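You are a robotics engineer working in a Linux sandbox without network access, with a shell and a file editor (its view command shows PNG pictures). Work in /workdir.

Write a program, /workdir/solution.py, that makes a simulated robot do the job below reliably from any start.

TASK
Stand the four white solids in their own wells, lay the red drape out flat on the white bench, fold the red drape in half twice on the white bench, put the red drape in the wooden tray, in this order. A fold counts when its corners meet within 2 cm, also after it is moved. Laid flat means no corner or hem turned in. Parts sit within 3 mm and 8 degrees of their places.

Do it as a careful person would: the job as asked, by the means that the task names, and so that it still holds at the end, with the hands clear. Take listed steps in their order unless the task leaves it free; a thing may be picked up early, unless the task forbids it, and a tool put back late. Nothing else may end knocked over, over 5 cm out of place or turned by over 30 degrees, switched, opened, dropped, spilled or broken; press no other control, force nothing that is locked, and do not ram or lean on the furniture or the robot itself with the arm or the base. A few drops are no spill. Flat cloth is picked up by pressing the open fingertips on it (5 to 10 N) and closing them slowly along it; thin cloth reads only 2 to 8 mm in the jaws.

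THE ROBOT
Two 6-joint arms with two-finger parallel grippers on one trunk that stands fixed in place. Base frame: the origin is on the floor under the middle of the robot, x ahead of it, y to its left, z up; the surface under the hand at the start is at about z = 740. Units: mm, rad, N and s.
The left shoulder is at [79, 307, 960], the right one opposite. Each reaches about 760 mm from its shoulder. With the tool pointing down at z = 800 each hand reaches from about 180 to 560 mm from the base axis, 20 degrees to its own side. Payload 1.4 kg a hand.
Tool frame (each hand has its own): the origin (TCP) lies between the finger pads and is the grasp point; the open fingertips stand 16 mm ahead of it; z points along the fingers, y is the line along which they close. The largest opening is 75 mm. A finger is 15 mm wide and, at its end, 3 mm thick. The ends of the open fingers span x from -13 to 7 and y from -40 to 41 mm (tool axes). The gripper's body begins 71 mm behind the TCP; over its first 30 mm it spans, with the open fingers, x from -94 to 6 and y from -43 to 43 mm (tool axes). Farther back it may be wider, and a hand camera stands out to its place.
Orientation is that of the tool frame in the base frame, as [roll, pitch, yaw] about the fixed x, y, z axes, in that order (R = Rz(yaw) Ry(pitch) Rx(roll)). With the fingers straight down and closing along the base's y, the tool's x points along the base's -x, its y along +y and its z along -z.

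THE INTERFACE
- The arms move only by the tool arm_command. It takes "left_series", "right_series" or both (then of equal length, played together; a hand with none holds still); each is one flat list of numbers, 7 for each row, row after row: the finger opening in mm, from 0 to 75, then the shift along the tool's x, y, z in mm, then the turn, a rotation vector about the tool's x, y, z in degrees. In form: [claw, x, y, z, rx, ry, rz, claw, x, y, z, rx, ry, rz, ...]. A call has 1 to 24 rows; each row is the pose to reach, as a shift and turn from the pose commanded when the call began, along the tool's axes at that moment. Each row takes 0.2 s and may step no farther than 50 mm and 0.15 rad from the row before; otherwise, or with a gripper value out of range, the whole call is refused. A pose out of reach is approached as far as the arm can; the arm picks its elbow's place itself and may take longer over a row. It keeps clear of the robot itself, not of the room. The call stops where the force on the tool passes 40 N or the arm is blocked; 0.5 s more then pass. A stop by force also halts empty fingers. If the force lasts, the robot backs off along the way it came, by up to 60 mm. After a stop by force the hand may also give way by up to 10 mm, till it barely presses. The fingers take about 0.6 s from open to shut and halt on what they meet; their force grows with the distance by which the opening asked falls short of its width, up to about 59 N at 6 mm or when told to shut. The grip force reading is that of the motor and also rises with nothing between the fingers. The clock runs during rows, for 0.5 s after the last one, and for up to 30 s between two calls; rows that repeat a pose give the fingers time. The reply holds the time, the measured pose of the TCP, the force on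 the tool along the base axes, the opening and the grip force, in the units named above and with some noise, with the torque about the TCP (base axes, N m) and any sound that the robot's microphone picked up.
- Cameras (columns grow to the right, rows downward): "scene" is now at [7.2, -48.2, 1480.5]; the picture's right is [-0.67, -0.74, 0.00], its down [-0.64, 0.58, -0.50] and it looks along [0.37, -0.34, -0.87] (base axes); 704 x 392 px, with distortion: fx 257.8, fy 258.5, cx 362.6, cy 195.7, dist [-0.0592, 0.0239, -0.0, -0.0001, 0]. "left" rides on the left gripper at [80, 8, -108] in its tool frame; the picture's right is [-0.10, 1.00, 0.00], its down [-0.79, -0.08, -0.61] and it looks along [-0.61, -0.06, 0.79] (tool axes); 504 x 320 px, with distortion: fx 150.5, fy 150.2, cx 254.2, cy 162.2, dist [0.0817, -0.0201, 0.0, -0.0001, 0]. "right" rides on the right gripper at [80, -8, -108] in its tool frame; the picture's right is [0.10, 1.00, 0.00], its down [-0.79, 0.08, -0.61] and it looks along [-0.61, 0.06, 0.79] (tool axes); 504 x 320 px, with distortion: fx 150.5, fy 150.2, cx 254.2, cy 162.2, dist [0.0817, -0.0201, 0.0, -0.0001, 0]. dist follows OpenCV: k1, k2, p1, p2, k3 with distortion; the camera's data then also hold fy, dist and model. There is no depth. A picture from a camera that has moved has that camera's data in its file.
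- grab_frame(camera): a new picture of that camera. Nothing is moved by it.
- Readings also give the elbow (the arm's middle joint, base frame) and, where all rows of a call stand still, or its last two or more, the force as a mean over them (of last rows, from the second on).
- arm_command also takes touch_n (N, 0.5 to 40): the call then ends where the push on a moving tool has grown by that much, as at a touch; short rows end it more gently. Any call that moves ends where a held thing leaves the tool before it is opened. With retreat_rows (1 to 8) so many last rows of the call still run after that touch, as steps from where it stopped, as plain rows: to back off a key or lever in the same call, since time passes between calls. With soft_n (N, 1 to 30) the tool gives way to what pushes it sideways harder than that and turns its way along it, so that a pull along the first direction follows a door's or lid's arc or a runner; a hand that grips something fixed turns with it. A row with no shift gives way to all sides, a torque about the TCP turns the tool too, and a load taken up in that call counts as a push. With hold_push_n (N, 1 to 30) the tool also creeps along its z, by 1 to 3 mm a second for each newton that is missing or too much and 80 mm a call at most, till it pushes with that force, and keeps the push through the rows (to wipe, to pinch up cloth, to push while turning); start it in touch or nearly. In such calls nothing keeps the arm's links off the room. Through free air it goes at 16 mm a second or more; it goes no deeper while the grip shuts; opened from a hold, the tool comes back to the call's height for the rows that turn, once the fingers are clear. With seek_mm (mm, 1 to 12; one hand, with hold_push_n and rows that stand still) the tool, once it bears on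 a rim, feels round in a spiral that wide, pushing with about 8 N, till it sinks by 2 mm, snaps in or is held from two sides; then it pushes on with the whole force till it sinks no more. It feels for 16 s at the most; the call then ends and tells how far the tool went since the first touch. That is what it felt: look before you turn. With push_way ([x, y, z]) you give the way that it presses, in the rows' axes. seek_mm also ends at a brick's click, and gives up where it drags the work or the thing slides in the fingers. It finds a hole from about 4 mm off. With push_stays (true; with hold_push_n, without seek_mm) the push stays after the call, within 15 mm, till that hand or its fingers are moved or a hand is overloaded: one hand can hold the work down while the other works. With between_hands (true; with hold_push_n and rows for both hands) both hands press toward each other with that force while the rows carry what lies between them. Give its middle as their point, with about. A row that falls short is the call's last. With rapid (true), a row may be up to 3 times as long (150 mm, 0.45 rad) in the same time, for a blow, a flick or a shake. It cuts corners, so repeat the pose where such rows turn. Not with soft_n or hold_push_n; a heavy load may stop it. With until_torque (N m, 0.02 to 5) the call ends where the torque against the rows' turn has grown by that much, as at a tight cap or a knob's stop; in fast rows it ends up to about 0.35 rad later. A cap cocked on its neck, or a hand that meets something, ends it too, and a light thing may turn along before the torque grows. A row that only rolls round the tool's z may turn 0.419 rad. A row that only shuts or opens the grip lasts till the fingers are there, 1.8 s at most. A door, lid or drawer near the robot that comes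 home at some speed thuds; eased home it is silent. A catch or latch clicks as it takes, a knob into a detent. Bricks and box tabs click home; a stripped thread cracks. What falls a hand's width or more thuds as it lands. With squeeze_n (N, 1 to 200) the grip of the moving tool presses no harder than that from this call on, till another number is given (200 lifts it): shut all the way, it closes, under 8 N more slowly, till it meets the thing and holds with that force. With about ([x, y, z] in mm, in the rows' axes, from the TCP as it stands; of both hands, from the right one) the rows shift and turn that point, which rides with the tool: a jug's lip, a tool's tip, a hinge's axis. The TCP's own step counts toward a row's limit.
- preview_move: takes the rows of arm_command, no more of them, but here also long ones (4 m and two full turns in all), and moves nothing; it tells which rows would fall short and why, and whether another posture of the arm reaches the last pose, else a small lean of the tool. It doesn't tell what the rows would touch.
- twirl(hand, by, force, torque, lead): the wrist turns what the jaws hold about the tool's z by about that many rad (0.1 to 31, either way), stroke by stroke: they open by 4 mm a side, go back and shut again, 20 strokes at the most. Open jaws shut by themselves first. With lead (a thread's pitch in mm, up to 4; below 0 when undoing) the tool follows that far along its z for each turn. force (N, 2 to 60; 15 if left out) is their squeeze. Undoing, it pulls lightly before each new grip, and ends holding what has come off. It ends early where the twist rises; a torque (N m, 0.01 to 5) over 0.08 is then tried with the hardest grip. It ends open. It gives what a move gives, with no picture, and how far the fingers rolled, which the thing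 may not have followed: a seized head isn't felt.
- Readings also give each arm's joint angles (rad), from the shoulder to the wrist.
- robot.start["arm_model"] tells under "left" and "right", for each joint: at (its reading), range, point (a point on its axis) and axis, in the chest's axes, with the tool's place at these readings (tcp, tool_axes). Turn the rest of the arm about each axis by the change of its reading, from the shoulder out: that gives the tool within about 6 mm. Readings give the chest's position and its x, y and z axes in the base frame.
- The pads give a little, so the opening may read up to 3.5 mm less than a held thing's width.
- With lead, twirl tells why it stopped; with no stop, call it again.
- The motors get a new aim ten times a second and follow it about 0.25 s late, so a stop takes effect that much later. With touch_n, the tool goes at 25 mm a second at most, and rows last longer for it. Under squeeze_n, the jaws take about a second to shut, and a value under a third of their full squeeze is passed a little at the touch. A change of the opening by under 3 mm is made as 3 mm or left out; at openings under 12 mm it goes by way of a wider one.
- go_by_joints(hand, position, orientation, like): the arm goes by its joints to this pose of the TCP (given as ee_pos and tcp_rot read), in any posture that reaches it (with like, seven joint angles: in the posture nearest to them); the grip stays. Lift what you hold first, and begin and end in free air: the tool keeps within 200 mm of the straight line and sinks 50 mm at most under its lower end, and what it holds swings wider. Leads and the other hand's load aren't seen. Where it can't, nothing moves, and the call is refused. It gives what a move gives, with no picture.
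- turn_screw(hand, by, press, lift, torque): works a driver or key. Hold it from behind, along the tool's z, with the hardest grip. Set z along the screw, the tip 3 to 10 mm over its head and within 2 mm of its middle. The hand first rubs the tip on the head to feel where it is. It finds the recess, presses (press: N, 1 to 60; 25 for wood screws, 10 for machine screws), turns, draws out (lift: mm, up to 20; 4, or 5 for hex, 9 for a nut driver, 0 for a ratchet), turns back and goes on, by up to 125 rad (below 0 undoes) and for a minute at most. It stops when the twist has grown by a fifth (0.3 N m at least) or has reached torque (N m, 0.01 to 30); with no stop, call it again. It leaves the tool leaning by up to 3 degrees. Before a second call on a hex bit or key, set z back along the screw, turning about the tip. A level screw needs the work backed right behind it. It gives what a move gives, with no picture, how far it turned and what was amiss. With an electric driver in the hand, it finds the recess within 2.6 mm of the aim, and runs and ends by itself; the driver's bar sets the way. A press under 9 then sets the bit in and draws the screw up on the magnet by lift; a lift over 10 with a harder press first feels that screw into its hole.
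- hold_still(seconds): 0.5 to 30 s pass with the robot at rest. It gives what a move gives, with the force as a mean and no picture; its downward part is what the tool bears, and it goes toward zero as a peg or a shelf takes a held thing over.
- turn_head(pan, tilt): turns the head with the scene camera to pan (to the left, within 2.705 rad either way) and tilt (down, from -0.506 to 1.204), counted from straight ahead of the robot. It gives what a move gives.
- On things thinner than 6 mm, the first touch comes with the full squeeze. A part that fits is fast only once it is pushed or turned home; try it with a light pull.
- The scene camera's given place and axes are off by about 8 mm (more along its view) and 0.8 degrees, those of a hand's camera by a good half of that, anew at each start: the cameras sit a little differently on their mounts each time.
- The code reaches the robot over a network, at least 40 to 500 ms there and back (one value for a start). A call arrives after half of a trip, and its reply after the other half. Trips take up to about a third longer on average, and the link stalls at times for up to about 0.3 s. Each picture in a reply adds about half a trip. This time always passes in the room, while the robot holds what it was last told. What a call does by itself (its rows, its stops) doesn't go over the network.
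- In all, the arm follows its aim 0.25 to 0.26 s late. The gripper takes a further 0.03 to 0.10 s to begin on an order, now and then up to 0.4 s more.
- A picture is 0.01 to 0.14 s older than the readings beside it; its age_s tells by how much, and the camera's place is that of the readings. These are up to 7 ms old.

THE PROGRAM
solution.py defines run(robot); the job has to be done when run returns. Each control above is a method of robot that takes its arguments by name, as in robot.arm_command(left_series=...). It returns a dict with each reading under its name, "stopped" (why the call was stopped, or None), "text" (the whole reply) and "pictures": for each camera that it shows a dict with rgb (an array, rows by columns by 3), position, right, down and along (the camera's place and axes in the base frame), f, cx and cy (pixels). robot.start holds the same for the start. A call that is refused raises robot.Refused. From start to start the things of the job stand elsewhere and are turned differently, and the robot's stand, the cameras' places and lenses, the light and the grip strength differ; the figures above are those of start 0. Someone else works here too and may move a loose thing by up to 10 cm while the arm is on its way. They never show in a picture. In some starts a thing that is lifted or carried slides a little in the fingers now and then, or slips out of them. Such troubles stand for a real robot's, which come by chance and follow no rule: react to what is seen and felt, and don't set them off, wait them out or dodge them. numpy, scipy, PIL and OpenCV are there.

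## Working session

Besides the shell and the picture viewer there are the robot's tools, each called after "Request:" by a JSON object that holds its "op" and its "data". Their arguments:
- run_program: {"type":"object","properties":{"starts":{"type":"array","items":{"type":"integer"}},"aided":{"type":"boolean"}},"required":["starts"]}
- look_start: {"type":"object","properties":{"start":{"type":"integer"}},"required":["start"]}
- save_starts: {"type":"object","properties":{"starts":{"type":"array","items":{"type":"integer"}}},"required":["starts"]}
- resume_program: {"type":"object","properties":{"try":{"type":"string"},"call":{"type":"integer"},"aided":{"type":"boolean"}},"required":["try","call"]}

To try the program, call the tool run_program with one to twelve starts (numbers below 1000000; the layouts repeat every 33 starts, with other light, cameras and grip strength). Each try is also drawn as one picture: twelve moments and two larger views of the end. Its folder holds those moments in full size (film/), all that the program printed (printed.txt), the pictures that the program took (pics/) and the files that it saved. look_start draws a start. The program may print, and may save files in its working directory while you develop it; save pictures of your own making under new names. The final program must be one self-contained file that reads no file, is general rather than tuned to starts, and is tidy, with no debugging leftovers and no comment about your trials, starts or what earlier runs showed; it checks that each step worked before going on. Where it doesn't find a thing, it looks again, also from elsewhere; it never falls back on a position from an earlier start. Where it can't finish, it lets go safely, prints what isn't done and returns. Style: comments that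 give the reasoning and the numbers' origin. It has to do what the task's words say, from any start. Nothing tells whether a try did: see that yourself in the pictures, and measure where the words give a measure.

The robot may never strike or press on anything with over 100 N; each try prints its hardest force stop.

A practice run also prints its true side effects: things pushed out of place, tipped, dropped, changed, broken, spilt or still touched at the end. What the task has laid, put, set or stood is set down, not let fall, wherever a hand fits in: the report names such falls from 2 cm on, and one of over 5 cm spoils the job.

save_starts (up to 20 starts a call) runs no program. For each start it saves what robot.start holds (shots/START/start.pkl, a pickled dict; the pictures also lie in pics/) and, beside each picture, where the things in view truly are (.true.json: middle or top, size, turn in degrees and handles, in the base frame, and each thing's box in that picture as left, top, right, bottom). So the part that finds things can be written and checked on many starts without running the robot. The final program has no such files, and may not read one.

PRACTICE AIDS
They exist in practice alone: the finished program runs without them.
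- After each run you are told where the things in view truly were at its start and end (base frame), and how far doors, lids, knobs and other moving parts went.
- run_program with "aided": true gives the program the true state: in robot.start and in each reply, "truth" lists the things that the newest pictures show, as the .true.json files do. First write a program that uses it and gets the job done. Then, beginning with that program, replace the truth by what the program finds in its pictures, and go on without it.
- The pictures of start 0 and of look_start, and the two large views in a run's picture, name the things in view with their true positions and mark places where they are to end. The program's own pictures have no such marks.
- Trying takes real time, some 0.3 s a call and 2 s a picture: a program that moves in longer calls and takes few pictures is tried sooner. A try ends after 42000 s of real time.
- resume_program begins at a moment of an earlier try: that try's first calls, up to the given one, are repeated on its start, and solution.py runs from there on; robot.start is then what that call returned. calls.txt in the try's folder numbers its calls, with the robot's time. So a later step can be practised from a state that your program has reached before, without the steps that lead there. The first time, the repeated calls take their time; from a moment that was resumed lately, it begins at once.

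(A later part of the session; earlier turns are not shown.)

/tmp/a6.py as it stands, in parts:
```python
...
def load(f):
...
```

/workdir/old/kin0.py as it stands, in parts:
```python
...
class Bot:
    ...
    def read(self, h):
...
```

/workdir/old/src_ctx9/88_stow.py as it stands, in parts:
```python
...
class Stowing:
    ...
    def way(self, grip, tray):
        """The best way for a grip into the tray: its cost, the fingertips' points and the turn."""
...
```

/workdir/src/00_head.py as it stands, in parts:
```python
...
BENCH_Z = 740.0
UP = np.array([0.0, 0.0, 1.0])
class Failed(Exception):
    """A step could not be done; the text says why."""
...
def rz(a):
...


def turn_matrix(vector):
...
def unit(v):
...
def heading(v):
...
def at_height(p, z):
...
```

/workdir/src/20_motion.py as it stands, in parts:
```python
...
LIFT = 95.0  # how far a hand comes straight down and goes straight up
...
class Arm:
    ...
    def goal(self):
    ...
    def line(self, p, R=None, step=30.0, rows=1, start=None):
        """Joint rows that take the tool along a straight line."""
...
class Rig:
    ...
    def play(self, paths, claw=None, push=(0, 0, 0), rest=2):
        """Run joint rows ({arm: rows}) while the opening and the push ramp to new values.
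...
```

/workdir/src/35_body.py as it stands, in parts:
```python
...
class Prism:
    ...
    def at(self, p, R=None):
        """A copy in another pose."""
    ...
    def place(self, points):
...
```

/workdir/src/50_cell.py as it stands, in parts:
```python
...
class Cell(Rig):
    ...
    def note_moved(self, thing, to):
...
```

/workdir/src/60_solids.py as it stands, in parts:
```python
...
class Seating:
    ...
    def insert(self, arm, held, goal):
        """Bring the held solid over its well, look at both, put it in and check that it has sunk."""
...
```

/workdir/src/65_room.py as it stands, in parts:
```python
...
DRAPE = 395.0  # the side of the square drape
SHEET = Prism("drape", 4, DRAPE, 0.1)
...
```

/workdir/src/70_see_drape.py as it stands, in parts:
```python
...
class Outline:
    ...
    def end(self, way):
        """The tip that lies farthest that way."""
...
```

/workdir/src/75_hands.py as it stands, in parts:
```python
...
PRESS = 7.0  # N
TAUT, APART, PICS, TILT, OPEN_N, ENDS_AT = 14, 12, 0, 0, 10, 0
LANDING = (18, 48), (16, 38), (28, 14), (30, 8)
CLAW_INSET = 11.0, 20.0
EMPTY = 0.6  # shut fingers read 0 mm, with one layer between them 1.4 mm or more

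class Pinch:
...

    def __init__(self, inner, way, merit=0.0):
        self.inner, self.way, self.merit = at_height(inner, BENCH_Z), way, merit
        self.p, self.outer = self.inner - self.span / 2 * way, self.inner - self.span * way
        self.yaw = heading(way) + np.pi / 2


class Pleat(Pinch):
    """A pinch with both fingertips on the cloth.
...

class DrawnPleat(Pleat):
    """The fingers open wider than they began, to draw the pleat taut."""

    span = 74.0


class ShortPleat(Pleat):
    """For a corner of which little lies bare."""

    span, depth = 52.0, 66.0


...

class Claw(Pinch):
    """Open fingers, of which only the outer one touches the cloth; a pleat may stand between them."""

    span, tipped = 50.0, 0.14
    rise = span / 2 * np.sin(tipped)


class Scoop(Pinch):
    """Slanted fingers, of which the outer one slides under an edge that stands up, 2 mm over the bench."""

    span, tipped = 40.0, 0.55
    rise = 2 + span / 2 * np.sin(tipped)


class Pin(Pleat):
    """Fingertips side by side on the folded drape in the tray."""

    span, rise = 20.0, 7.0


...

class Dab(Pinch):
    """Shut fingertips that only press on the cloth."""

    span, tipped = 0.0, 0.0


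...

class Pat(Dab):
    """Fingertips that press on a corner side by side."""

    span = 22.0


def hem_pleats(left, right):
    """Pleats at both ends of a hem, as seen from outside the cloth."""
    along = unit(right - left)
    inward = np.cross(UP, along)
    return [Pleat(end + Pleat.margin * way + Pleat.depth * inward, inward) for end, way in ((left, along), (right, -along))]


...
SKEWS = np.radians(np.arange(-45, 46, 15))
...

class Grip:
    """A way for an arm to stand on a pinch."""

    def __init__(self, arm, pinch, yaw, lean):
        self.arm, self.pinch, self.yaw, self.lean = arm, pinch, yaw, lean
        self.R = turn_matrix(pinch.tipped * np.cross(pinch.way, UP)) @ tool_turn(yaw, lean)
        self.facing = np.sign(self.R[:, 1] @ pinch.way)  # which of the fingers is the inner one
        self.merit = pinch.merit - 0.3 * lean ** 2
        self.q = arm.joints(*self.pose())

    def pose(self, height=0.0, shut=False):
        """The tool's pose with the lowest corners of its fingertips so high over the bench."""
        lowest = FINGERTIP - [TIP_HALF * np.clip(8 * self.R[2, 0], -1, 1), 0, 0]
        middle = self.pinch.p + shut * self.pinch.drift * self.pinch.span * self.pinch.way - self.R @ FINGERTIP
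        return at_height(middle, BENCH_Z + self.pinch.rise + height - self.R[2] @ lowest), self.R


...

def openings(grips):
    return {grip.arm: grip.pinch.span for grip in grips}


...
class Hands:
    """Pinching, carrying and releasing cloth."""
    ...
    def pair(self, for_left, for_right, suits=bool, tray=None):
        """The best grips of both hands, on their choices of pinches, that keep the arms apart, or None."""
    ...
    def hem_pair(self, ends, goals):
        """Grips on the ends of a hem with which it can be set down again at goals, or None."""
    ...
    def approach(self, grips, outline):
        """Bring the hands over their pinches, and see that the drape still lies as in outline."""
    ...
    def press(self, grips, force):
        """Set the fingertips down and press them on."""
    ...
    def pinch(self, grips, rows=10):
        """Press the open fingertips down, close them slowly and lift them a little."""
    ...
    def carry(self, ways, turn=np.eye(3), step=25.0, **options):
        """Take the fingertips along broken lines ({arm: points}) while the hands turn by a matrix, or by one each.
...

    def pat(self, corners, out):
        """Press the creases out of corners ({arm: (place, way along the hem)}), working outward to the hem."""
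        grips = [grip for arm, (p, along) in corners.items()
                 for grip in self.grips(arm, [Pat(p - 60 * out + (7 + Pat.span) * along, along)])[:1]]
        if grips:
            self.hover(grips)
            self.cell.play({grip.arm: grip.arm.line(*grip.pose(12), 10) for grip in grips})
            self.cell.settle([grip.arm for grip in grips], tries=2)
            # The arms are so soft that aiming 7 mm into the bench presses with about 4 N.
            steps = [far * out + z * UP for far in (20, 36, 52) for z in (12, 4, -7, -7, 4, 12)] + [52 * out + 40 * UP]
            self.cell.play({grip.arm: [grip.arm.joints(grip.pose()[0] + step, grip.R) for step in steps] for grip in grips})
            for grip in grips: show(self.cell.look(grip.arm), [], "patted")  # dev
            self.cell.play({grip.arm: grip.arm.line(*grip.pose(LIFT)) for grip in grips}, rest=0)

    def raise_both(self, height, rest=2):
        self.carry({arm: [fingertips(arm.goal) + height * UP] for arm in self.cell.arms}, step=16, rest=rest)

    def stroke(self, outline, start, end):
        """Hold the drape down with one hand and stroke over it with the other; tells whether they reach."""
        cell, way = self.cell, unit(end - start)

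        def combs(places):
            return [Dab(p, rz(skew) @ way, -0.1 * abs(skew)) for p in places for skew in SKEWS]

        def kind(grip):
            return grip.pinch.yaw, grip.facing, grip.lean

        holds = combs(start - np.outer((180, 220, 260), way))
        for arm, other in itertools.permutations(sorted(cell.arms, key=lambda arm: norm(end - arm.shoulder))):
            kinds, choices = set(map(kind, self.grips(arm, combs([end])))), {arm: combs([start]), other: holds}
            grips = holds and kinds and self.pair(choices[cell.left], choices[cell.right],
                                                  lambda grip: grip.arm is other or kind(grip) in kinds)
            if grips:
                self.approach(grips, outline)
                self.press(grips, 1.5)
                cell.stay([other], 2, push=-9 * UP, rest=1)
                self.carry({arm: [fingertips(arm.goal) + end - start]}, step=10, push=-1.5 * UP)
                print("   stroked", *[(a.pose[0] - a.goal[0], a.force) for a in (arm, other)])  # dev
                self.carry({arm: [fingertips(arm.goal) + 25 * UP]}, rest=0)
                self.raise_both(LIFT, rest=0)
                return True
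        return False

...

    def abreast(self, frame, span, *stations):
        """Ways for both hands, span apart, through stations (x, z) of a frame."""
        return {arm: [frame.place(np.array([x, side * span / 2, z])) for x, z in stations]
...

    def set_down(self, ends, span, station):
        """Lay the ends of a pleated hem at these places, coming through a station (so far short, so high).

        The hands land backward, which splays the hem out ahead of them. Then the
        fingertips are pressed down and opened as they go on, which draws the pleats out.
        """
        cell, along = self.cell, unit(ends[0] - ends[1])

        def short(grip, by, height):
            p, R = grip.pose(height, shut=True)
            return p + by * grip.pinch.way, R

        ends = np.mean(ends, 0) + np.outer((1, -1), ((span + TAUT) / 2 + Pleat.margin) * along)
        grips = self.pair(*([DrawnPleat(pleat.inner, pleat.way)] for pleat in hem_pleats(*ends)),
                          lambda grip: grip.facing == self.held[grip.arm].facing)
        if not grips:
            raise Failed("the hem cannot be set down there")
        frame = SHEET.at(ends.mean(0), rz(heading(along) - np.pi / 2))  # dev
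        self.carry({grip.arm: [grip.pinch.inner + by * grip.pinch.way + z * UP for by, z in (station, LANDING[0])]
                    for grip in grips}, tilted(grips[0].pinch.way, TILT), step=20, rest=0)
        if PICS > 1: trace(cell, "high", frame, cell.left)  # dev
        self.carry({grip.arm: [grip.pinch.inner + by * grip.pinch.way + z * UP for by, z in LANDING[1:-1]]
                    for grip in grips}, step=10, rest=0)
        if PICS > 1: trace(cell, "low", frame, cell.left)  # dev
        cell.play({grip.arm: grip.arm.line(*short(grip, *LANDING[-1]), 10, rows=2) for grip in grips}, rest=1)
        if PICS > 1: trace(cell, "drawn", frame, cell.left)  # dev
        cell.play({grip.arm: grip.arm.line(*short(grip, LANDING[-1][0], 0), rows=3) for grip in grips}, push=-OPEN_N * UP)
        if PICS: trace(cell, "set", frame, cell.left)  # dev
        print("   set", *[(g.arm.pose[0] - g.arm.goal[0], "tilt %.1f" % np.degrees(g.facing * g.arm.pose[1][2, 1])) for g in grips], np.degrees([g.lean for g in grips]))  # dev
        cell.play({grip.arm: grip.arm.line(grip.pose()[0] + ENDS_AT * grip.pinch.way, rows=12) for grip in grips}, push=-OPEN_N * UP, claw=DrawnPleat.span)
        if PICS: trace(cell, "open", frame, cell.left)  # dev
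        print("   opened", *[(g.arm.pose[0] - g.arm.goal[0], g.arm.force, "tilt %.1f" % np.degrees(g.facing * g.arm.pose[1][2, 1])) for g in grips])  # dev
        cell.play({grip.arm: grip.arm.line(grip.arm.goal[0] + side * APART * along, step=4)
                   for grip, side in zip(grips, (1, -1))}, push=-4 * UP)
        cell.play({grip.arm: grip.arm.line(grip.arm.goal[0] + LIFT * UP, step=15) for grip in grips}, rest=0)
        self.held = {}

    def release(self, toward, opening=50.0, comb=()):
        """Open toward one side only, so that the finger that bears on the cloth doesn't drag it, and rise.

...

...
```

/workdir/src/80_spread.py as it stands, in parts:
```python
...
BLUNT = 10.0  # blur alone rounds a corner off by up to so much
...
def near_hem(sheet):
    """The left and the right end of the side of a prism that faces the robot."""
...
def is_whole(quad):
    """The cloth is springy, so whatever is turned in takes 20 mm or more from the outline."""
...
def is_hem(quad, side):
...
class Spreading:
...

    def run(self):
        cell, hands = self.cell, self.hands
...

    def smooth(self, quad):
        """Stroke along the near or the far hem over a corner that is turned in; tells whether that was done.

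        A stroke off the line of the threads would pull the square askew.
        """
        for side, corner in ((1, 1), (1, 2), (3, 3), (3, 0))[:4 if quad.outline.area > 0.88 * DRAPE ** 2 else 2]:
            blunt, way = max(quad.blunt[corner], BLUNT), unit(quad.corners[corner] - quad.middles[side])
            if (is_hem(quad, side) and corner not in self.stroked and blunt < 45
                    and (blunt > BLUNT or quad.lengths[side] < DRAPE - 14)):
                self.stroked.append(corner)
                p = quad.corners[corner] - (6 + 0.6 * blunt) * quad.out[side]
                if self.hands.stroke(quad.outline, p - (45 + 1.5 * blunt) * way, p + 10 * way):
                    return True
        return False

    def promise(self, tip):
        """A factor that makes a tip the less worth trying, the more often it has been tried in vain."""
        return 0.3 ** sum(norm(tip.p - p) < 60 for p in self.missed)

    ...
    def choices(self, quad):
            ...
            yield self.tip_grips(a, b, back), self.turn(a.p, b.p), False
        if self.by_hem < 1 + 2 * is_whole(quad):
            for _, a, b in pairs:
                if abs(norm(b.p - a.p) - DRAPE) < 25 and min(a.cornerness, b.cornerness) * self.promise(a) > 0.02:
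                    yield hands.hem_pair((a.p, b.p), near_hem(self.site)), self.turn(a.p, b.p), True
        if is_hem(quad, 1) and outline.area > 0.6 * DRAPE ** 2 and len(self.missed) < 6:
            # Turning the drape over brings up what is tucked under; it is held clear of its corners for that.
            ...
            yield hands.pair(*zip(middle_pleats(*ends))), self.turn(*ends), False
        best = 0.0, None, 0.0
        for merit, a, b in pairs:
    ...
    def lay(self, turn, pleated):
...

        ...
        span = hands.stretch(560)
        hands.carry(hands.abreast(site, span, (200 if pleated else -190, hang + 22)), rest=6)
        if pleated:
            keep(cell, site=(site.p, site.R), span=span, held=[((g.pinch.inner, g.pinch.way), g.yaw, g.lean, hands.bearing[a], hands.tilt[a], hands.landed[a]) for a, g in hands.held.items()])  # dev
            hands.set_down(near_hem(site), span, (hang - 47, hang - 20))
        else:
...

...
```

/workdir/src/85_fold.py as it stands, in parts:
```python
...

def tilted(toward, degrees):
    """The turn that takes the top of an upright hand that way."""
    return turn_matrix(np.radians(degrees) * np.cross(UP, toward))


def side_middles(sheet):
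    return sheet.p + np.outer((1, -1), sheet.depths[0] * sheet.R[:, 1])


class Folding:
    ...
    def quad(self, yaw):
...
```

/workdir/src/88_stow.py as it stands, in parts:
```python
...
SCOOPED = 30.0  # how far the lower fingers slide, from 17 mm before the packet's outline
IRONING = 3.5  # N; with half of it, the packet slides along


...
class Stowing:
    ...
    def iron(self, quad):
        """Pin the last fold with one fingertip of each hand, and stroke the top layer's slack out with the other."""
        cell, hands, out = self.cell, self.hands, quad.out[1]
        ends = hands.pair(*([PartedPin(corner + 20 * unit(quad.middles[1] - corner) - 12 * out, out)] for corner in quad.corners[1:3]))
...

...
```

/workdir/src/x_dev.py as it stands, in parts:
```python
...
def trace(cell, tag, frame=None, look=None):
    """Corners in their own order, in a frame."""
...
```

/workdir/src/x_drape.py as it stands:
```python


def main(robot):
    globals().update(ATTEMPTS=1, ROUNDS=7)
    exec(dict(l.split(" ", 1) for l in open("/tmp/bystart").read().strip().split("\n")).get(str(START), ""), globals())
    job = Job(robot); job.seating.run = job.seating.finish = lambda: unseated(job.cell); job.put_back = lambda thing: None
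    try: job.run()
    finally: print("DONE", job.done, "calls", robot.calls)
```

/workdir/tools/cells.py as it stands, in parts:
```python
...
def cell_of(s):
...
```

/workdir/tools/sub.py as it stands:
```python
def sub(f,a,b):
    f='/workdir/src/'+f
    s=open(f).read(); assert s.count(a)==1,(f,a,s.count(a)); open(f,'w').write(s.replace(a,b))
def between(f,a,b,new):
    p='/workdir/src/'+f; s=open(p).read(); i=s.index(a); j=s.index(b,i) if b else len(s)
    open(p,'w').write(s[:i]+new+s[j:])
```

Request:
{"op": "resume_program", "data": {"try": "134_start5", "call": 185, "aided": true}}

```text
start 5: the program ran to its end; ended at 387 s after 15 calls; force stops 0; side effects: drape tray was pushed out of place; picture: runs/138_start5/film.png
truly, at the start (base frame, mm): wooden holder middle [525.0, 409.0, 752.0], turned 157.0 degrees; white cube middle [226.0, 429.0, 770.0], turned -84.0 degrees; white cylinder middle [306.0, 437.0, 783.0], turned -84.0 degrees; white six-sided prism middle [318.0, 531.0, 779.0], turned -72.0 degrees; white ball middle [217.0, 512.0, 774.0], turned -84.0 degrees; red drape middle [380.0, 161.0, 762.0], its own corners [[400.0, 188.0, 740.0], [295.0, 250.0, 741.0], [379.0, 95.0, 741.0], [499.0, 101.0, 743.0]], 23% lying open; white bench top [496.0, 140.0, 740.0], turned 90.0 degrees; drape tray top [319.0, -105.0, 745.0], turned -96.0 degrees; wooden tray middle [319.0, -105.0, 754.0], turned -96.0 degrees; parts board middle [261.0, 475.0, 747.0], turned -84.0 degrees
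truly, at the end (base frame, mm): wooden holder middle [525.0, 409.0, 752.0], turned 157.0 degrees; white cube middle [226.0, 429.0, 770.0], turned -84.0 degrees; white cylinder middle [306.0, 437.0, 783.0], turned -84.0 degrees; white six-sided prism middle [318.0, 531.0, 779.0], turned -72.0 degrees; white ball middle [217.0, 512.0, 774.0], turned -84.0 degrees; red drape middle [405.0, 77.0, 742.0], its own corners [[249.0, 278.0, 741.0], [585.0, 278.0, 741.0], [601.0, -115.0, 741.0], [224.0, -115.0, 741.0]], 91% lying open; white bench top [496.0, 140.0, 740.0], turned 90.0 degrees; drape tray top [320.0, -306.0, 745.0], turned -95.0 degrees; parts board middle [261.0, 475.0, 747.0], turned -84.0 degrees
```

Request:
{"op": "resume_program", "data": {"try": "134_start5", "call": 185, "aided": true}}

```text
start 5: the program ran to its end; ended at 389 s after 12 calls; force stops 0; side effects: drape tray was pushed out of place; picture: runs/139_start5/film.png
truly, at the start (base frame, mm): wooden holder middle [525.0, 409.0, 752.0], turned 157.0 degrees; white cube middle [226.0, 429.0, 770.0], turned -84.0 degrees; white cylinder middle [306.0, 437.0, 783.0], turned -84.0 degrees; white six-sided prism middle [318.0, 531.0, 779.0], turned -72.0 degrees; white ball middle [217.0, 512.0, 774.0], turned -84.0 degrees; red drape middle [380.0, 161.0, 762.0], its own corners [[400.0, 188.0, 740.0], [295.0, 250.0, 741.0], [379.0, 95.0, 741.0], [499.0, 101.0, 743.0]], 23% lying open; white bench top [496.0, 140.0, 740.0], turned 90.0 degrees; drape tray top [319.0, -105.0, 745.0], turned -96.0 degrees; wooden tray middle [319.0, -105.0, 754.0], turned -96.0 degrees; parts board middle [261.0, 475.0, 747.0], turned -84.0 degrees
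truly, at the end (base frame, mm): wooden holder middle [525.0, 409.0, 752.0], turned 157.0 degrees; white cube middle [226.0, 429.0, 770.0], turned -84.0 degrees; white cylinder middle [306.0, 437.0, 783.0], turned -84.0 degrees; white six-sided prism middle [318.0, 531.0, 779.0], turned -72.0 degrees; white ball middle [217.0, 512.0, 774.0], turned -84.0 degrees; red drape middle [444.0, 65.0, 741.0], its own corners [[260.0, 277.0, 741.0], [648.0, 249.0, 741.0], [629.0, -139.0, 741.0], [234.0, -118.0, 741.0]], 99% lying open; white bench top [496.0, 140.0, 740.0], turned 90.0 degrees; drape tray top [320.0, -306.0, 745.0], turned -95.0 degrees; parts board middle [261.0, 475.0, 747.0], turned -84.0 degrees
```

```bash
cd /workdir; for r in 138 139; do cat runs/${r}_start5/log.txt | grep -v refind; done
```

```text
VARIANT run="134_start5",call=185,do="e",x="PICS=2;LANDING=((40,48),(30,30),(40,12),(42,8),(-10,7));ENDS_AT=-20;DrawnPleat.tipped=-0.01"
T high x 112,425,398,115 y 195,164,-222,-200 z 29,1,1,31 top 76 tip 119,190,44 w2.2 tip 119,-192,48 w2.2 
T low x 113,425,398,112 y 197,164,-222,-198 z 2,1,1,1 top 38 tip 126,191,4 w2.2 tip 126,-189,9 w2.2 
T drawn x 61,380,363,64 y 198,174,-218,-198 z 1,1,1,1 top 39 tip 73,191,8 w2.2 tip 77,-188,10 w2.2 
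T set x 55,372,360,59 y 197,173,-219,-199 z 1,1,1,1 top 31 tip 67,189,-1 w2.2 tip 75,-186,-1 w2.2 
   set (array([-3.7, -6.9, -1. ]), 'tilt -0.1') (array([ 5.1,  9.9, -1.3]), 'tilt 0.4') [0. 0.]
T open x -23,296,347,-22 y 198,219,-170,-203 z 0,1,1,1 top 21 tip 25,188,0 w73.5 tip 29,-189,-1 w74.1 
   opened (array([ 1.3, -8.4,  0.4]), array([5.2, 0.9, 4.9]), 'tilt 0.8') (array([ 6.1,  7. , -0.6]), array([5. , 2.5, 6. ]), 'tilt 0.3')
   quad [413.3  80.9] len [342.3 377.6 374.8 388. ] blunt [ 5.9  1.8 -0.6  3.7] waves [ 2.8  3.1 11.3  1.6] area 0.902
RESULT flat [336. 393. 377. 394.] z [1. 1. 1. 1.] top 25.0 open 0.91 call 200 real 119
real 119
VARIANT run="134_start5",call=185,do="e",x="PICS=1;TILT=30;LANDING=((50,48),(28,24),(28,9),(-10,7));ENDS_AT=-20;DrawnPleat.tipped=-0.01"
T set x 50,394,382,55 y 199,178,-213,-200 z 0,1,1,1 top 29 tip 64,192,-2 w2.2 tip 72,-189,-2 w2.2 
   set (array([-6.4, -4.4, -1.6]), 'tilt -0.6') (array([ 2.5,  7.9, -1.7]), 'tilt -0.4') [0. 0.]
T open x -27,366,373,-18 y 199,193,-195,-203 z 0,1,1,1 top 8 tip 23,192,-1 w74.1 tip 33,-189,0 w73.8 
   opened (array([-0.6, -5. , -0.5]), array([ 4. , -0.3,  2.5]), 'tilt 0.4') (array([10. ,  7.2,  0.2]), array([5.9, 2.8, 5.5]), 'tilt 1.2')
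   quad [442.6  68.7] len [392.  395.6 392.  382.5] blunt [5.9 3.7 1.4 3.3] waves [2.6 1.5 4.6 2.7] area 0.980
RESULT flat [389. 388. 396. 396.] z [1. 1. 1. 1.] top 8.0 open 0.99 call 197 real 120
real 120
```

```bash
cd /workdir; python3 tools/dm.py 3 1.2 runs/139_start5/dbg_*set.jpg runs/139_start5/dbg_*open.jpg runs/139_start5/dbg_*spread.jpg runs/138_start5/dbg_*low.jpg runs/138_start5/dbg_*drawn.jpg runs/138_start5/dbg_*open.jpg
```

```text
(no output)
```

View /workdir/v/a.png

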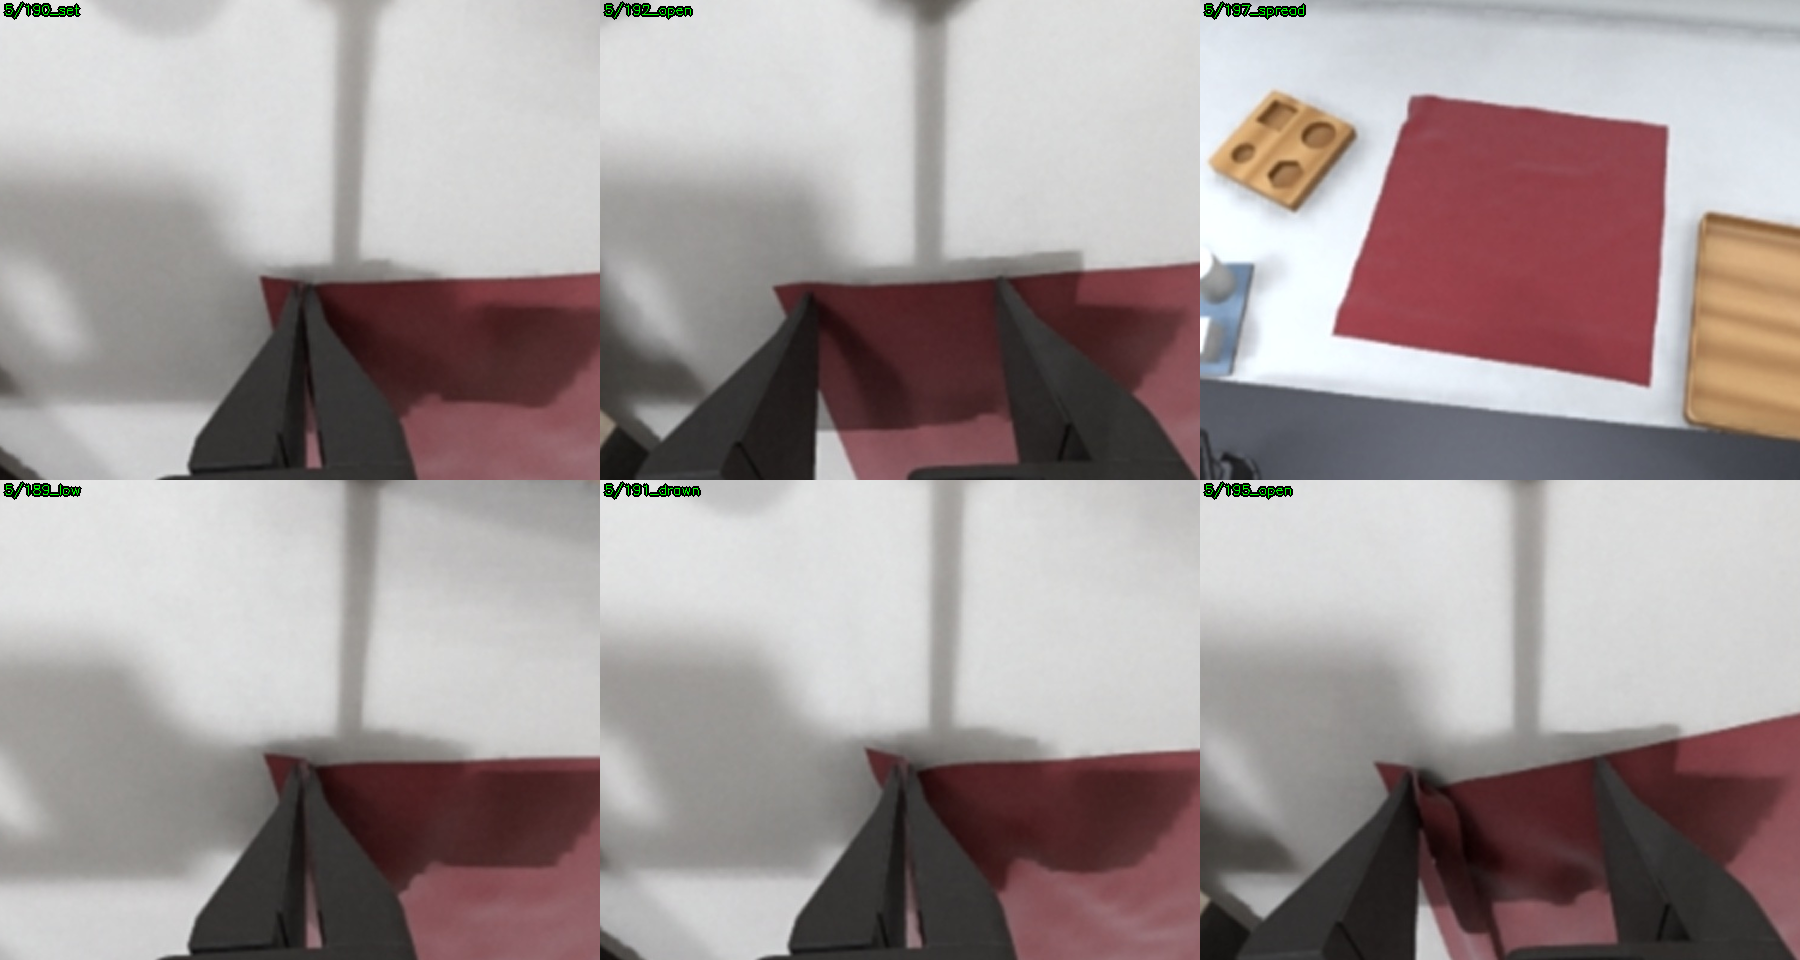

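```bash
cd /workdir; cat > /tmp/variants <<'E'
run="134_start5",call=185,do="e",x="PICS=1;TILT=30;LANDING=((18,48),(-8,24),(-8,9),(-42,7));ENDS_AT=-8;DrawnPleat.tipped=-0.01"
run="134_start5",call=185,do="e",x="PICS=1;TILT=40;LANDING=((21,48),(-12,22),(-25,11),(-42,7));ENDS_AT=-8;DrawnPleat.tipped=-0.01"
E
```

```text
(no output)
```

Request:
{"op": "resume_program", "data": {"try": "134_start5", "call": 185, "aided": true}}

```text
start 5: the program ran to its end; ended at 389 s after 12 calls; force stops 0; side effects: drape tray was pushed out of place; picture: runs/140_start5/film.png
truly, at the start (base frame, mm): wooden holder middle [525.0, 409.0, 752.0], turned 157.0 degrees; white cube middle [226.0, 429.0, 770.0], turned -84.0 degrees; white cylinder middle [306.0, 437.0, 783.0], turned -84.0 degrees; white six-sided prism middle [318.0, 531.0, 779.0], turned -72.0 degrees; white ball middle [217.0, 512.0, 774.0], turned -84.0 degrees; red drape middle [380.0, 161.0, 762.0], its own corners [[400.0, 188.0, 740.0], [295.0, 250.0, 741.0], [379.0, 95.0, 741.0], [499.0, 101.0, 743.0]], 23% lying open; white bench top [496.0, 140.0, 740.0], turned 90.0 degrees; drape tray top [319.0, -105.0, 745.0], turned -96.0 degrees; wooden tray middle [319.0, -105.0, 754.0], turned -96.0 degrees; parts board middle [261.0, 475.0, 747.0], turned -84.0 degrees
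truly, at the end (base frame, mm): wooden holder middle [525.0, 409.0, 752.0], turned 157.0 degrees; white cube middle [226.0, 429.0, 770.0], turned -84.0 degrees; white cylinder middle [306.0, 437.0, 783.0], turned -84.0 degrees; white six-sided prism middle [318.0, 531.0, 779.0], turned -72.0 degrees; white ball middle [217.0, 512.0, 774.0], turned -84.0 degrees; red drape middle [441.0, 62.0, 742.0], its own corners [[287.0, 267.0, 741.0], [648.0, 234.0, 741.0], [605.0, -152.0, 741.0], [238.0, -115.0, 741.0]], 92% lying open; white bench top [496.0, 140.0, 740.0], turned 90.0 degrees; drape tray top [320.0, -306.0, 745.0], turned -95.0 degrees; parts board middle [261.0, 475.0, 747.0], turned -84.0 degrees
```

Request:
{"op": "resume_program", "data": {"try": "134_start5", "call": 185, "aided": true}}

```text
start 5: the program ran to its end; ended at 391 s after 12 calls; force stops 0; side effects: drape tray was pushed out of place; picture: runs/141_start5/film.png
truly, at the start (base frame, mm): wooden holder middle [525.0, 409.0, 752.0], turned 157.0 degrees; white cube middle [226.0, 429.0, 770.0], turned -84.0 degrees; white cylinder middle [306.0, 437.0, 783.0], turned -84.0 degrees; white six-sided prism middle [318.0, 531.0, 779.0], turned -72.0 degrees; white ball middle [217.0, 512.0, 774.0], turned -84.0 degrees; red drape middle [380.0, 161.0, 762.0], its own corners [[400.0, 188.0, 740.0], [295.0, 250.0, 741.0], [379.0, 95.0, 741.0], [499.0, 101.0, 743.0]], 23% lying open; white bench top [496.0, 140.0, 740.0], turned 90.0 degrees; drape tray top [319.0, -105.0, 745.0], turned -96.0 degrees; wooden tray middle [319.0, -105.0, 754.0], turned -96.0 degrees; parts board middle [261.0, 475.0, 747.0], turned -84.0 degrees
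truly, at the end (base frame, mm): wooden holder middle [525.0, 409.0, 752.0], turned 157.0 degrees; white cube middle [226.0, 429.0, 770.0], turned -84.0 degrees; white cylinder middle [306.0, 437.0, 783.0], turned -84.0 degrees; white six-sided prism middle [318.0, 531.0, 779.0], turned -72.0 degrees; white ball middle [217.0, 512.0, 774.0], turned -84.0 degrees; red drape middle [440.0, 63.0, 742.0], its own corners [[288.0, 270.0, 741.0], [648.0, 232.0, 741.0], [604.0, -153.0, 741.0], [237.0, -110.0, 741.0]], 92% lying open; white bench top [496.0, 140.0, 740.0], turned 90.0 degrees; drape tray top [320.0, -306.0, 745.0], turned -95.0 degrees; parts board middle [261.0, 475.0, 747.0], turned -84.0 degrees
```

```bash
cd /workdir; for r in 140 141; do cat runs/${r}_start5/log.txt | grep -v refind; done; for s in 1 3 6 20 0 2; do ls runs/131_start$s/dbg_*spread.jpg | head -3; done > /tmp/fl; python3 tools/dm.py 6 0.64 $(cat /tmp/fl)
```

```text
VARIANT run="134_start5",call=185,do="e",x="PICS=1;TILT=30;LANDING=((18,48),(-8,24),(-8,9),(-42,7));ENDS_AT=-8;DrawnPleat.tipped=-0.01"
T set x 16,361,351,24 y 199,178,-209,-200 z 0,1,1,1 top 30 tip 30,192,-1 w2.2 tip 40,-188,-1 w2.2 
   set (array([-7.9, -4.4, -1.1]), 'tilt -1.1') (array([ 3. ,  8.5, -1.4]), 'tilt -0.1') [0. 0.]
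T open x 1,361,351,-7 y 194,178,-209,-204 z 1,1,1,1 top 16 tip 26,194,0 w73.8 tip 44,-191,0 w73.8 
   opened (array([-8.9, -2.2, -0.4]), array([ 1.2, -0.5,  5.1]), 'tilt -1.4') (array([8.7, 5.2, 0.2]), array([5.4, 3.1, 5.2]), 'tilt 1.6')
   quad [443.9  62.8] len [364.4 391.2 365.9 385.3] blunt [ 1.9 11.8  1.7  3.8] waves [6.7 4.7 3.8 1.5] area 0.906
RESULT flat [363. 388. 369. 385.] z [1. 1. 1. 1.] top 16.0 open 0.92 call 197 real 113
real 113
VARIANT run="134_start5",call=185,do="e",x="PICS=1;TILT=40;LANDING=((21,48),(-12,22),(-25,11),(-42,7));ENDS_AT=-8;DrawnPleat.tipped=-0.01"
T set x 17,361,350,24 y 199,177,-210,-200 z 0,1,1,1 top 30 tip 31,192,-1 w2.2 tip 40,-188,-1 w2.2 
   set (array([-7.3, -4.3, -1.2]), 'tilt -0.9') (array([ 2.6,  8.7, -1.4]), 'tilt -0.2') [0. 0.]
T open x 1,361,350,-8 y 194,177,-210,-204 z 1,1,1,1 top 18 tip 26,194,0 w73.8 tip 44,-191,0 w73.8 
   opened (array([-8.9, -2.1, -0.4]), array([ 1.2, -0.6,  5.1]), 'tilt -1.4') (array([8.8, 5.4, 0.2]), array([5.2, 3.3, 5.2]), 'tilt 1.6')
   quad [444.1  65.4] len [364.3 387.7 365.6 384.8] blunt [ 1.7 13.5 -0.8  3.6] waves [7.3 3.5 5.2 1.9] area 0.908
RESULT flat [362. 388. 370. 383.] z [1. 1. 1. 1.] top 16.0 open 0.92 call 197 real 126
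real 126
```

View /workdir/v/a.png

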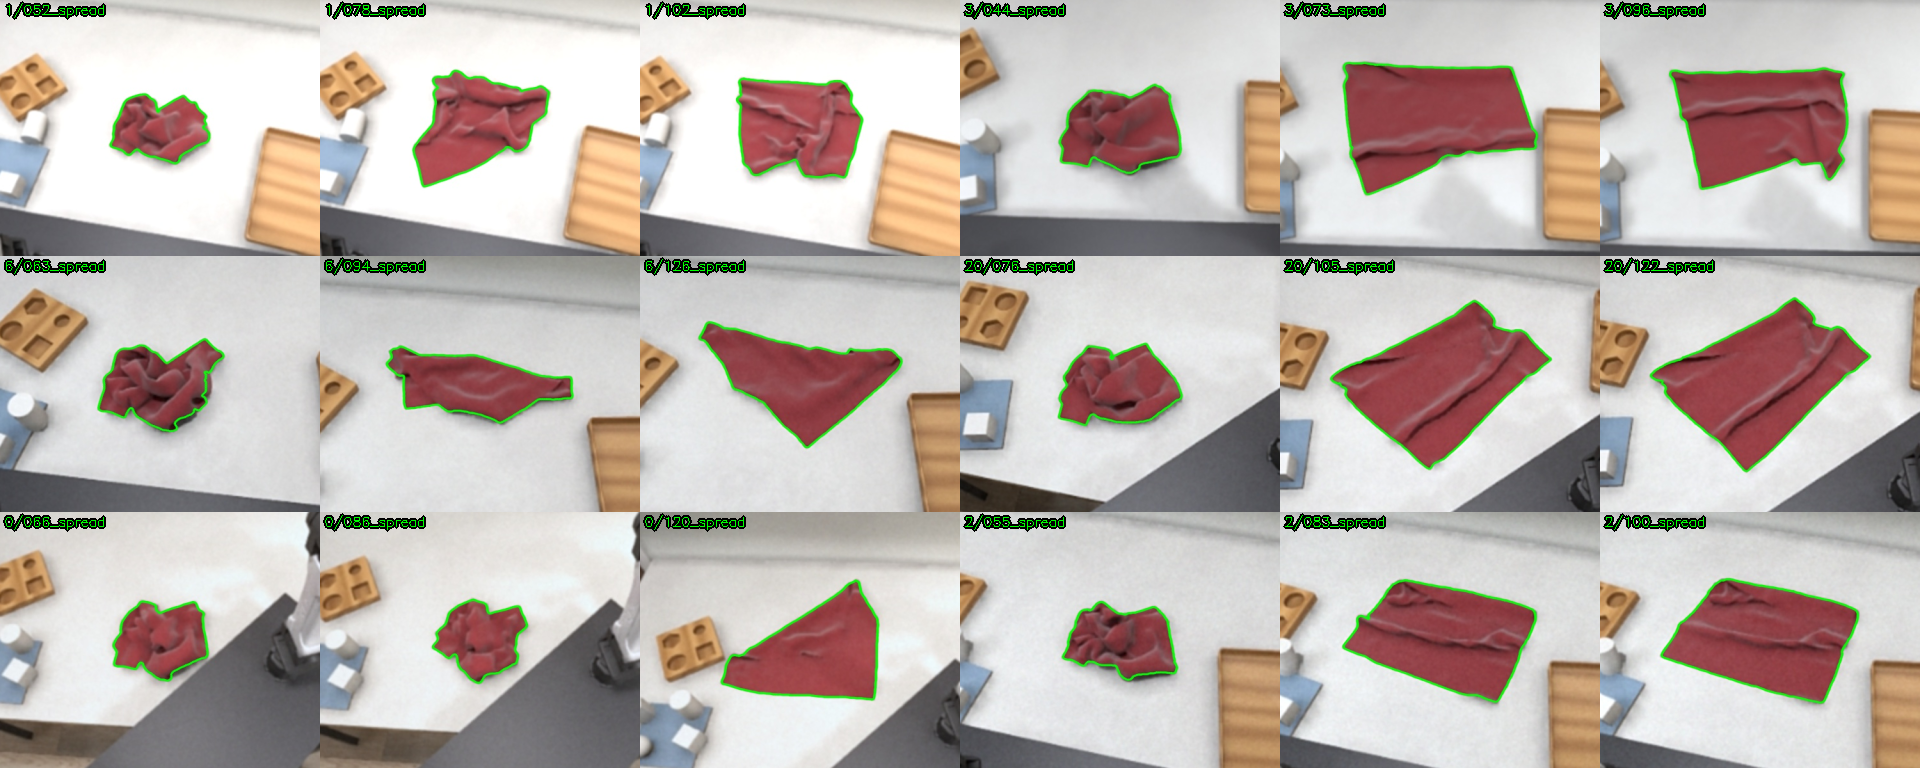

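```bash
cd /workdir; cp -r src old/src_141
python3 - <<'E'
import sys; sys.path.insert(0,'tools')
from sub import *
f='75_hands.py'
between(f,'TAUT, APART, PICS','EMPTY = 0.6','''IRONING = 10.0  # N; with less, the joints' friction lets one finger lift off as they open
''')
sub(f,'''    def __init__(self, inner, way, merit=0.0):
        self.inner, self.way, self.merit = at_height(inner, BENCH_Z), way, merit
''','''    def __init__(self, inner, way, merit=0.0, span=None):
        self.inner, self.way, self.merit, self.span = at_height(inner, BENCH_Z), way, merit, span or self.span
''')
between(f,'class DrawnPleat','class ShortPleat','''class Parting(Pleat):
    """Fingertips that have opened on the cloth; the inner one pins it, and the outer one draws it taut."""

    span, tipped = 74.0, -0.01


''')
between(f,'class Claw','class Scoop','')
between(f,'class Pin(','class Dab','''class TrayParting(Parting):
    """The same on the folded drape in the tray."""

    tipped, rise = 0.0, 7.0


''')
between(f,'class Pat(','def hem_pleats','')
between(f,'    def pat(','    def raise_both','')
between(f,'    def stroke(','    def abreast','''    def iron(self, ends, span, force, outline):
        """Press the fingertips down so far apart, and open them to the grips ends."""
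        cell = self.cell
        grips = [Grip(end.arm, type(end.pinch)(end.pinch.inner, end.pinch.way, span=span), end.yaw, end.lean) for end in ends]
        self.approach(grips, outline)
        self.press(grips, force)
        cell.play({end.arm: end.arm.line(end.pose()[0], rows=10) for end in ends}, push=-force * UP, claw=Parting.span)
        print("   ironed", *[(g.arm.pose[0] - g.arm.goal[0], g.arm.force, "tilt %.1f" % np.degrees(g.facing * g.arm.pose[1][2, 1])) for g in ends])  # dev
        cell.play({end.arm: end.arm.line(end.pose(LIFT)[0], step=15) for end in ends}, rest=0)

''')
between(f,'    def set_down(','    def release(','''    def set_down(self, ends, span, station):
        """Lay the ends of a pleated hem at these places, coming through a station (so far short, so high).

        The fingers land pointing ahead, which splays the hem out, and go on low, so that no slack gets
        under them. Then they are pressed down and opened, which draws the pleats out.
        """
        cell, along = self.cell, unit(ends[0] - ends[1])
        # The soft arms lag by 7 mm each while they keep the hem taut.
        ends = np.mean(ends, 0) + np.outer((1, -1), (span / 2 + 7 + Pleat.margin) * along)
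        grips = self.pair(*([Parting(pleat.inner, pleat.way)] for pleat in hem_pleats(*ends)),
                          lambda grip: grip.facing == self.held[grip.arm].facing)
        if not grips:
            raise Failed("the hem cannot be set down there")
        back = grips[0].pinch.way

        def ways(*stations):
            return {grip.arm: [grip.pinch.inner + by * back + z * UP for by, z in stations] for grip in grips}

        def rows(height, **options):
            return {grip.arm: grip.arm.line(grip.pose(height, shut=True)[0] + 10 * back, grip.R, **options) for grip in grips}

        self.carry(ways(station, (70, 48)), tilted(back, 30), step=20, rest=0)
        self.carry(ways((48, 24), (48, 9)), step=10, rest=0)
        cell.play(rows(7, step=10), rest=1)
        cell.play(rows(0, rows=3), push=-IRONING * UP)
        trace(cell, "set", SHEET.at(ends.mean(0), rz(heading(back))), False)  # dev
        cell.play({grip.arm: grip.arm.line(grip.pose()[0], rows=12) for grip in grips}, push=-IRONING * UP, claw=Parting.span)
        print("   opened", *[(g.arm.pose[0] - g.arm.goal[0], g.arm.force, "tilt %.1f" % np.degrees(g.facing * g.arm.pose[1][2, 1])) for g in grips])  # dev
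        cell.play({grip.arm: grip.arm.line(grip.arm.goal[0] + side * 12 * along, step=4)
                   for grip, side in zip(grips, (1, -1))}, push=-4 * UP)
        cell.play({grip.arm: grip.arm.line(grip.arm.goal[0] + LIFT * UP, step=15) for grip in grips}, rest=0)
        self.held = {}

''')
sub(f,'''def openings(grips):''','''def tilted(toward, degrees):
    """The turn that takes the top of an upright hand that way."""
    return turn_matrix(np.radians(degrees) * np.cross(UP, toward))


def openings(grips):''')
sub(f,'''class Grip:''','''def corner_partings(corner, inward, blunt):
    """Ways to stroke out a corner of which so much is turned in; its tip lies twice as far in."""
    return [Parting(corner + 15 * abs(skew) * inward + max(66, 2 * blunt + 22) * rz(skew) @ inward, rz(skew) @ inward,
                    -0.3 * abs(skew)) for skew in SKEWS]


class Grip:''')
between('85_fold.py','def tilted(','def side_middles','')
f='88_stow.py'
sub(f,'''IRONING = 3.5  # N; with half of it, the packet slides along
''','')
between(f,'        cell, hands, out = self.cell, self.hands, quad.out[1]','    def run(','''        ends = self.hands.pair(*([TrayParting(corner + 20 * unit(quad.middles[1] - corner) - 12 * quad.out[1], quad.out[1])]
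                                 for corner in quad.corners[1:3]))
        if ends:
            # With half this force, the packet slides along.
            self.hands.iron(ends, 20, 3.5, quad.outline)

''')
f='80_spread.py'
between(f,'    def smooth(','    def promise','''    def smooth(self, quad):
        """Stroke out the corners of the near or the far hem that are turned in; tells whether that was done."""
        hands, spread = self.hands, quad.outline.area > 0.85 * DRAPE ** 2
        for side, corners in ((1, (1, 2)), (3, (0, 3)))[:1 + spread]:
            choices = {arm: corner_partings(quad.corners[k], -unit(quad.out[k] + quad.out[k - 1]), quad.blunt[k])
                       for arm, k in zip(self.cell.arms, corners)
                       # Once it is spread, even a slight curl is pressed out, as it would count in the folds.
                       if self.stroked.count(k) < 2 and (BLUNT if k in self.stroked or not spread else 4) < quad.blunt[k] < 45}
            if choices and is_hem(quad, side):
                self.stroked += [k for arm, k in zip(self.cell.arms, corners) if arm in choices]
                grips = len(choices) == 2 and hands.pair(*choices.values()) or [
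                    grip for arm, pinches in choices.items() for grip in hands.grips(arm, pinches)][:1]
                if grips:
                    hands.iron(grips, 16, IRONING, quad.outline)
                    return True
        return False

''')
between(f,'        if is_hem(quad, 1) and outline.area > 0.6','        best = 0.0, None','')
sub(f,'if self.by_hem < 1 + 2 * is_whole(quad):','if self.by_hem < 2:')
sub(f,'(200 if pleated else -190, hang + 22)','(210 if pleated else -190, hang + 22)')
sub(f,'hands.set_down(near_hem(site), span, (hang - 47, hang - 20))','hands.set_down(near_hem(site) - 10 * site.R[:, 0], span, (hang - 27, hang - 20))')
sub(f,'hands.hem_pair((a.p, b.p), near_hem(self.site))','hands.hem_pair((a.p, b.p), near_hem(self.site) - 20 * self.site.R[:, 0])')
sub('x_drape.py','ROUNDS=7','ROUNDS=6')
E
grep -n "DrawnPleat\|PartedPin\|\.stroke(\|landed" src/*.py | head; cat /tmp/bystart
cat > tools/check_iron.py <<'E'
exec(open('/workdir/tools/cells.py').read())
import builtins
def print(*a): pass
SITES=pickle.load(open('/workdir/tools/sites.pkl','rb'))
for s in map(int,sys.argv[1:]):
    t=time.time(); c=cell_of(s); h=Hands(c)
    for a in c.arms: a.wall = c.bench.R[:, 0], c.bench.R[:, 0] @ c.bench.p + c.bench.across / 2
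    site=SHEET.at(*SITES[s][:2])
    for k,g in zip((c.holder,c.tray),SITES[s][2]): c.note_moved(k,k.at(*g))
    msg=[s,site.p[:2],round(np.degrees(site.yaw))]
    sh=site.at(site.p-13*site.R[:,0]); cs=sh.place(sh.corners[:4])
    for k,arm in zip(range(4),(c.left,c.left,c.right,c.right)):
        g=h.grips(arm,corner_partings(cs[k],unit(sh.p-cs[k]),8))
        msg+=['| %.2f skew %.0f lean %.0f'%(g[0].merit,g[0].pinch.merit/-.3*57.3,np.degrees(g[0].lean))] if g else ['| NONE']
    g=h.pair(*([Parting(p.inner,p.way)] for p in hem_pleats(*(near_hem(site)-10*site.R[:,0]))))
    msg+=['set', g and np.degrees([x.lean for x in g]).round(), bool(h.hem_pair(near_hem(site)+30*site.R[:,0],near_hem(site)-20*site.R[:,0]))]
    builtins.print(*msg,flush=True)
E
python3 tools/check_iron.py 0 1 2 3 4 5 12 16 18 19 20 22 23 27 30 31
```

```text
src/60_solids.py:202:                raise Failed("a finger has landed on it")
src/75_hands.py:196:        self.landed = {}   # where its inner finger truly came down
src/75_hands.py:258:            raise Moved("a finger has landed on something")
src/75_hands.py:287:            self.landed[grip.arm] = at_height(fingertips(grip.arm.pose) + grip.pinch.inner - grip.pinch.p, BENCH_Z)
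src/80_spread.py:171:            keep(cell, site=(site.p, site.R), span=span, held=[((g.pinch.inner, g.pinch.way), g.yaw, g.lean, hands.bearing[a], hands.tilt[a], hands.landed[a]) for a, g in hands.held.items()])  # dev
1 CORNER=2
2 pass
3 CORNER=2
6 pass
20 CORNER=2
0 pass
0 [ 410. -250.] 5 | 0.34 skew 0 lean 35 | -0.19 skew 30 lean -30 | 0.41 skew 0 lean -20 | 0.37 skew 0 lean -15 set None False
1 [430. 150.] -5 | 0.30 skew 15 lean 25 | 0.41 skew 0 lean -15 | 0.09 skew 45 lean -30 | 0.36 skew 0 lean 30 set [0. 0.] True
2 [430. 180.] -5 | 0.34 skew 0 lean 30 | 0.42 skew 0 lean -15 | 0.31 skew 0 lean -20 | 0.33 skew 0 lean 35 set [0. 0.] True
3 [420.  90.] 0 | 0.39 skew 0 lean 20 | 0.38 skew 0 lean -20 | 0.12 skew 30 lean -5 | 0.36 skew 0 lean 30 set [0. 0.] True
4 [ 440. -320.] 15 | 0.26 skew 0 lean 45 | NONE | 0.44 skew 0 lean 0 | 0.09 skew 30 lean 45 set None False
5 [440.  70.] -5 | 0.27 skew 15 lean 30 | 0.41 skew 0 lean -10 | 0.26 skew 15 lean -10 | 0.38 skew 0 lean 25 set [0. 0.] True
12 [ 440. -310.] 15 | 0.30 skew 0 lean 40 | -0.13 skew 30 lean -30 | 0.44 skew 0 lean 0 | 0.11 skew 30 lean 40 set None False
16 [ 400. -280.] 0 | 0.18 skew 15 lean 45 | -0.05 skew 30 lean -30 | 0.37 skew 0 lean -30 | 0.39 skew 0 lean -5 set None False
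18 [420. 120.] 0 | 0.39 skew 0 lean 20 | 0.39 skew 0 lean -20 | 0.20 skew 30 lean -15 | 0.36 skew 0 lean 30 set [0. 0.] True
19 [420. 130.] 0 | 0.39 skew 0 lean 20 | 0.39 skew 0 lean -20 | 0.19 skew 15 lean -10 | 0.36 skew 0 lean 30 set [0. 0.] True
20 [ 410. -290.] 5 | 0.26 skew 0 lean 45 | -0.19 skew 30 lean -30 | 0.41 skew 0 lean -20 | 0.33 skew 0 lean -25 set None False
22 [450.  60.] -5 | 0.20 skew 30 lean 30 | 0.42 skew 0 lean -5 | 0.38 skew 0 lean -15 | 0.38 skew 0 lean 25 set [0. 0.] True
23 [440. 110.] -5 | 0.27 skew 15 lean 30 | 0.42 skew 0 lean -10 | 0.30 skew 15 lean -10 | 0.36 skew 0 lean 30 set [0. 0.] True
27 [430. 180.] -5 | 0.34 skew 0 lean 30 | 0.42 skew 0 lean -15 | 0.26 skew 0 lean -20 | 0.33 skew 0 lean 35 set [0. 0.] True
30 [ 420. -280.] 10 | 0.30 skew 0 lean 40 | NONE | 0.37 skew 15 lean 0 | 0.23 skew 15 lean 35 set None False
31 [430.  60.] -5 | 0.30 skew 15 lean 25 | 0.40 skew 0 lean -15 | 0.13 skew 15 lean -15 | 0.38 skew 0 lean 25 set [0. 0.] True
```

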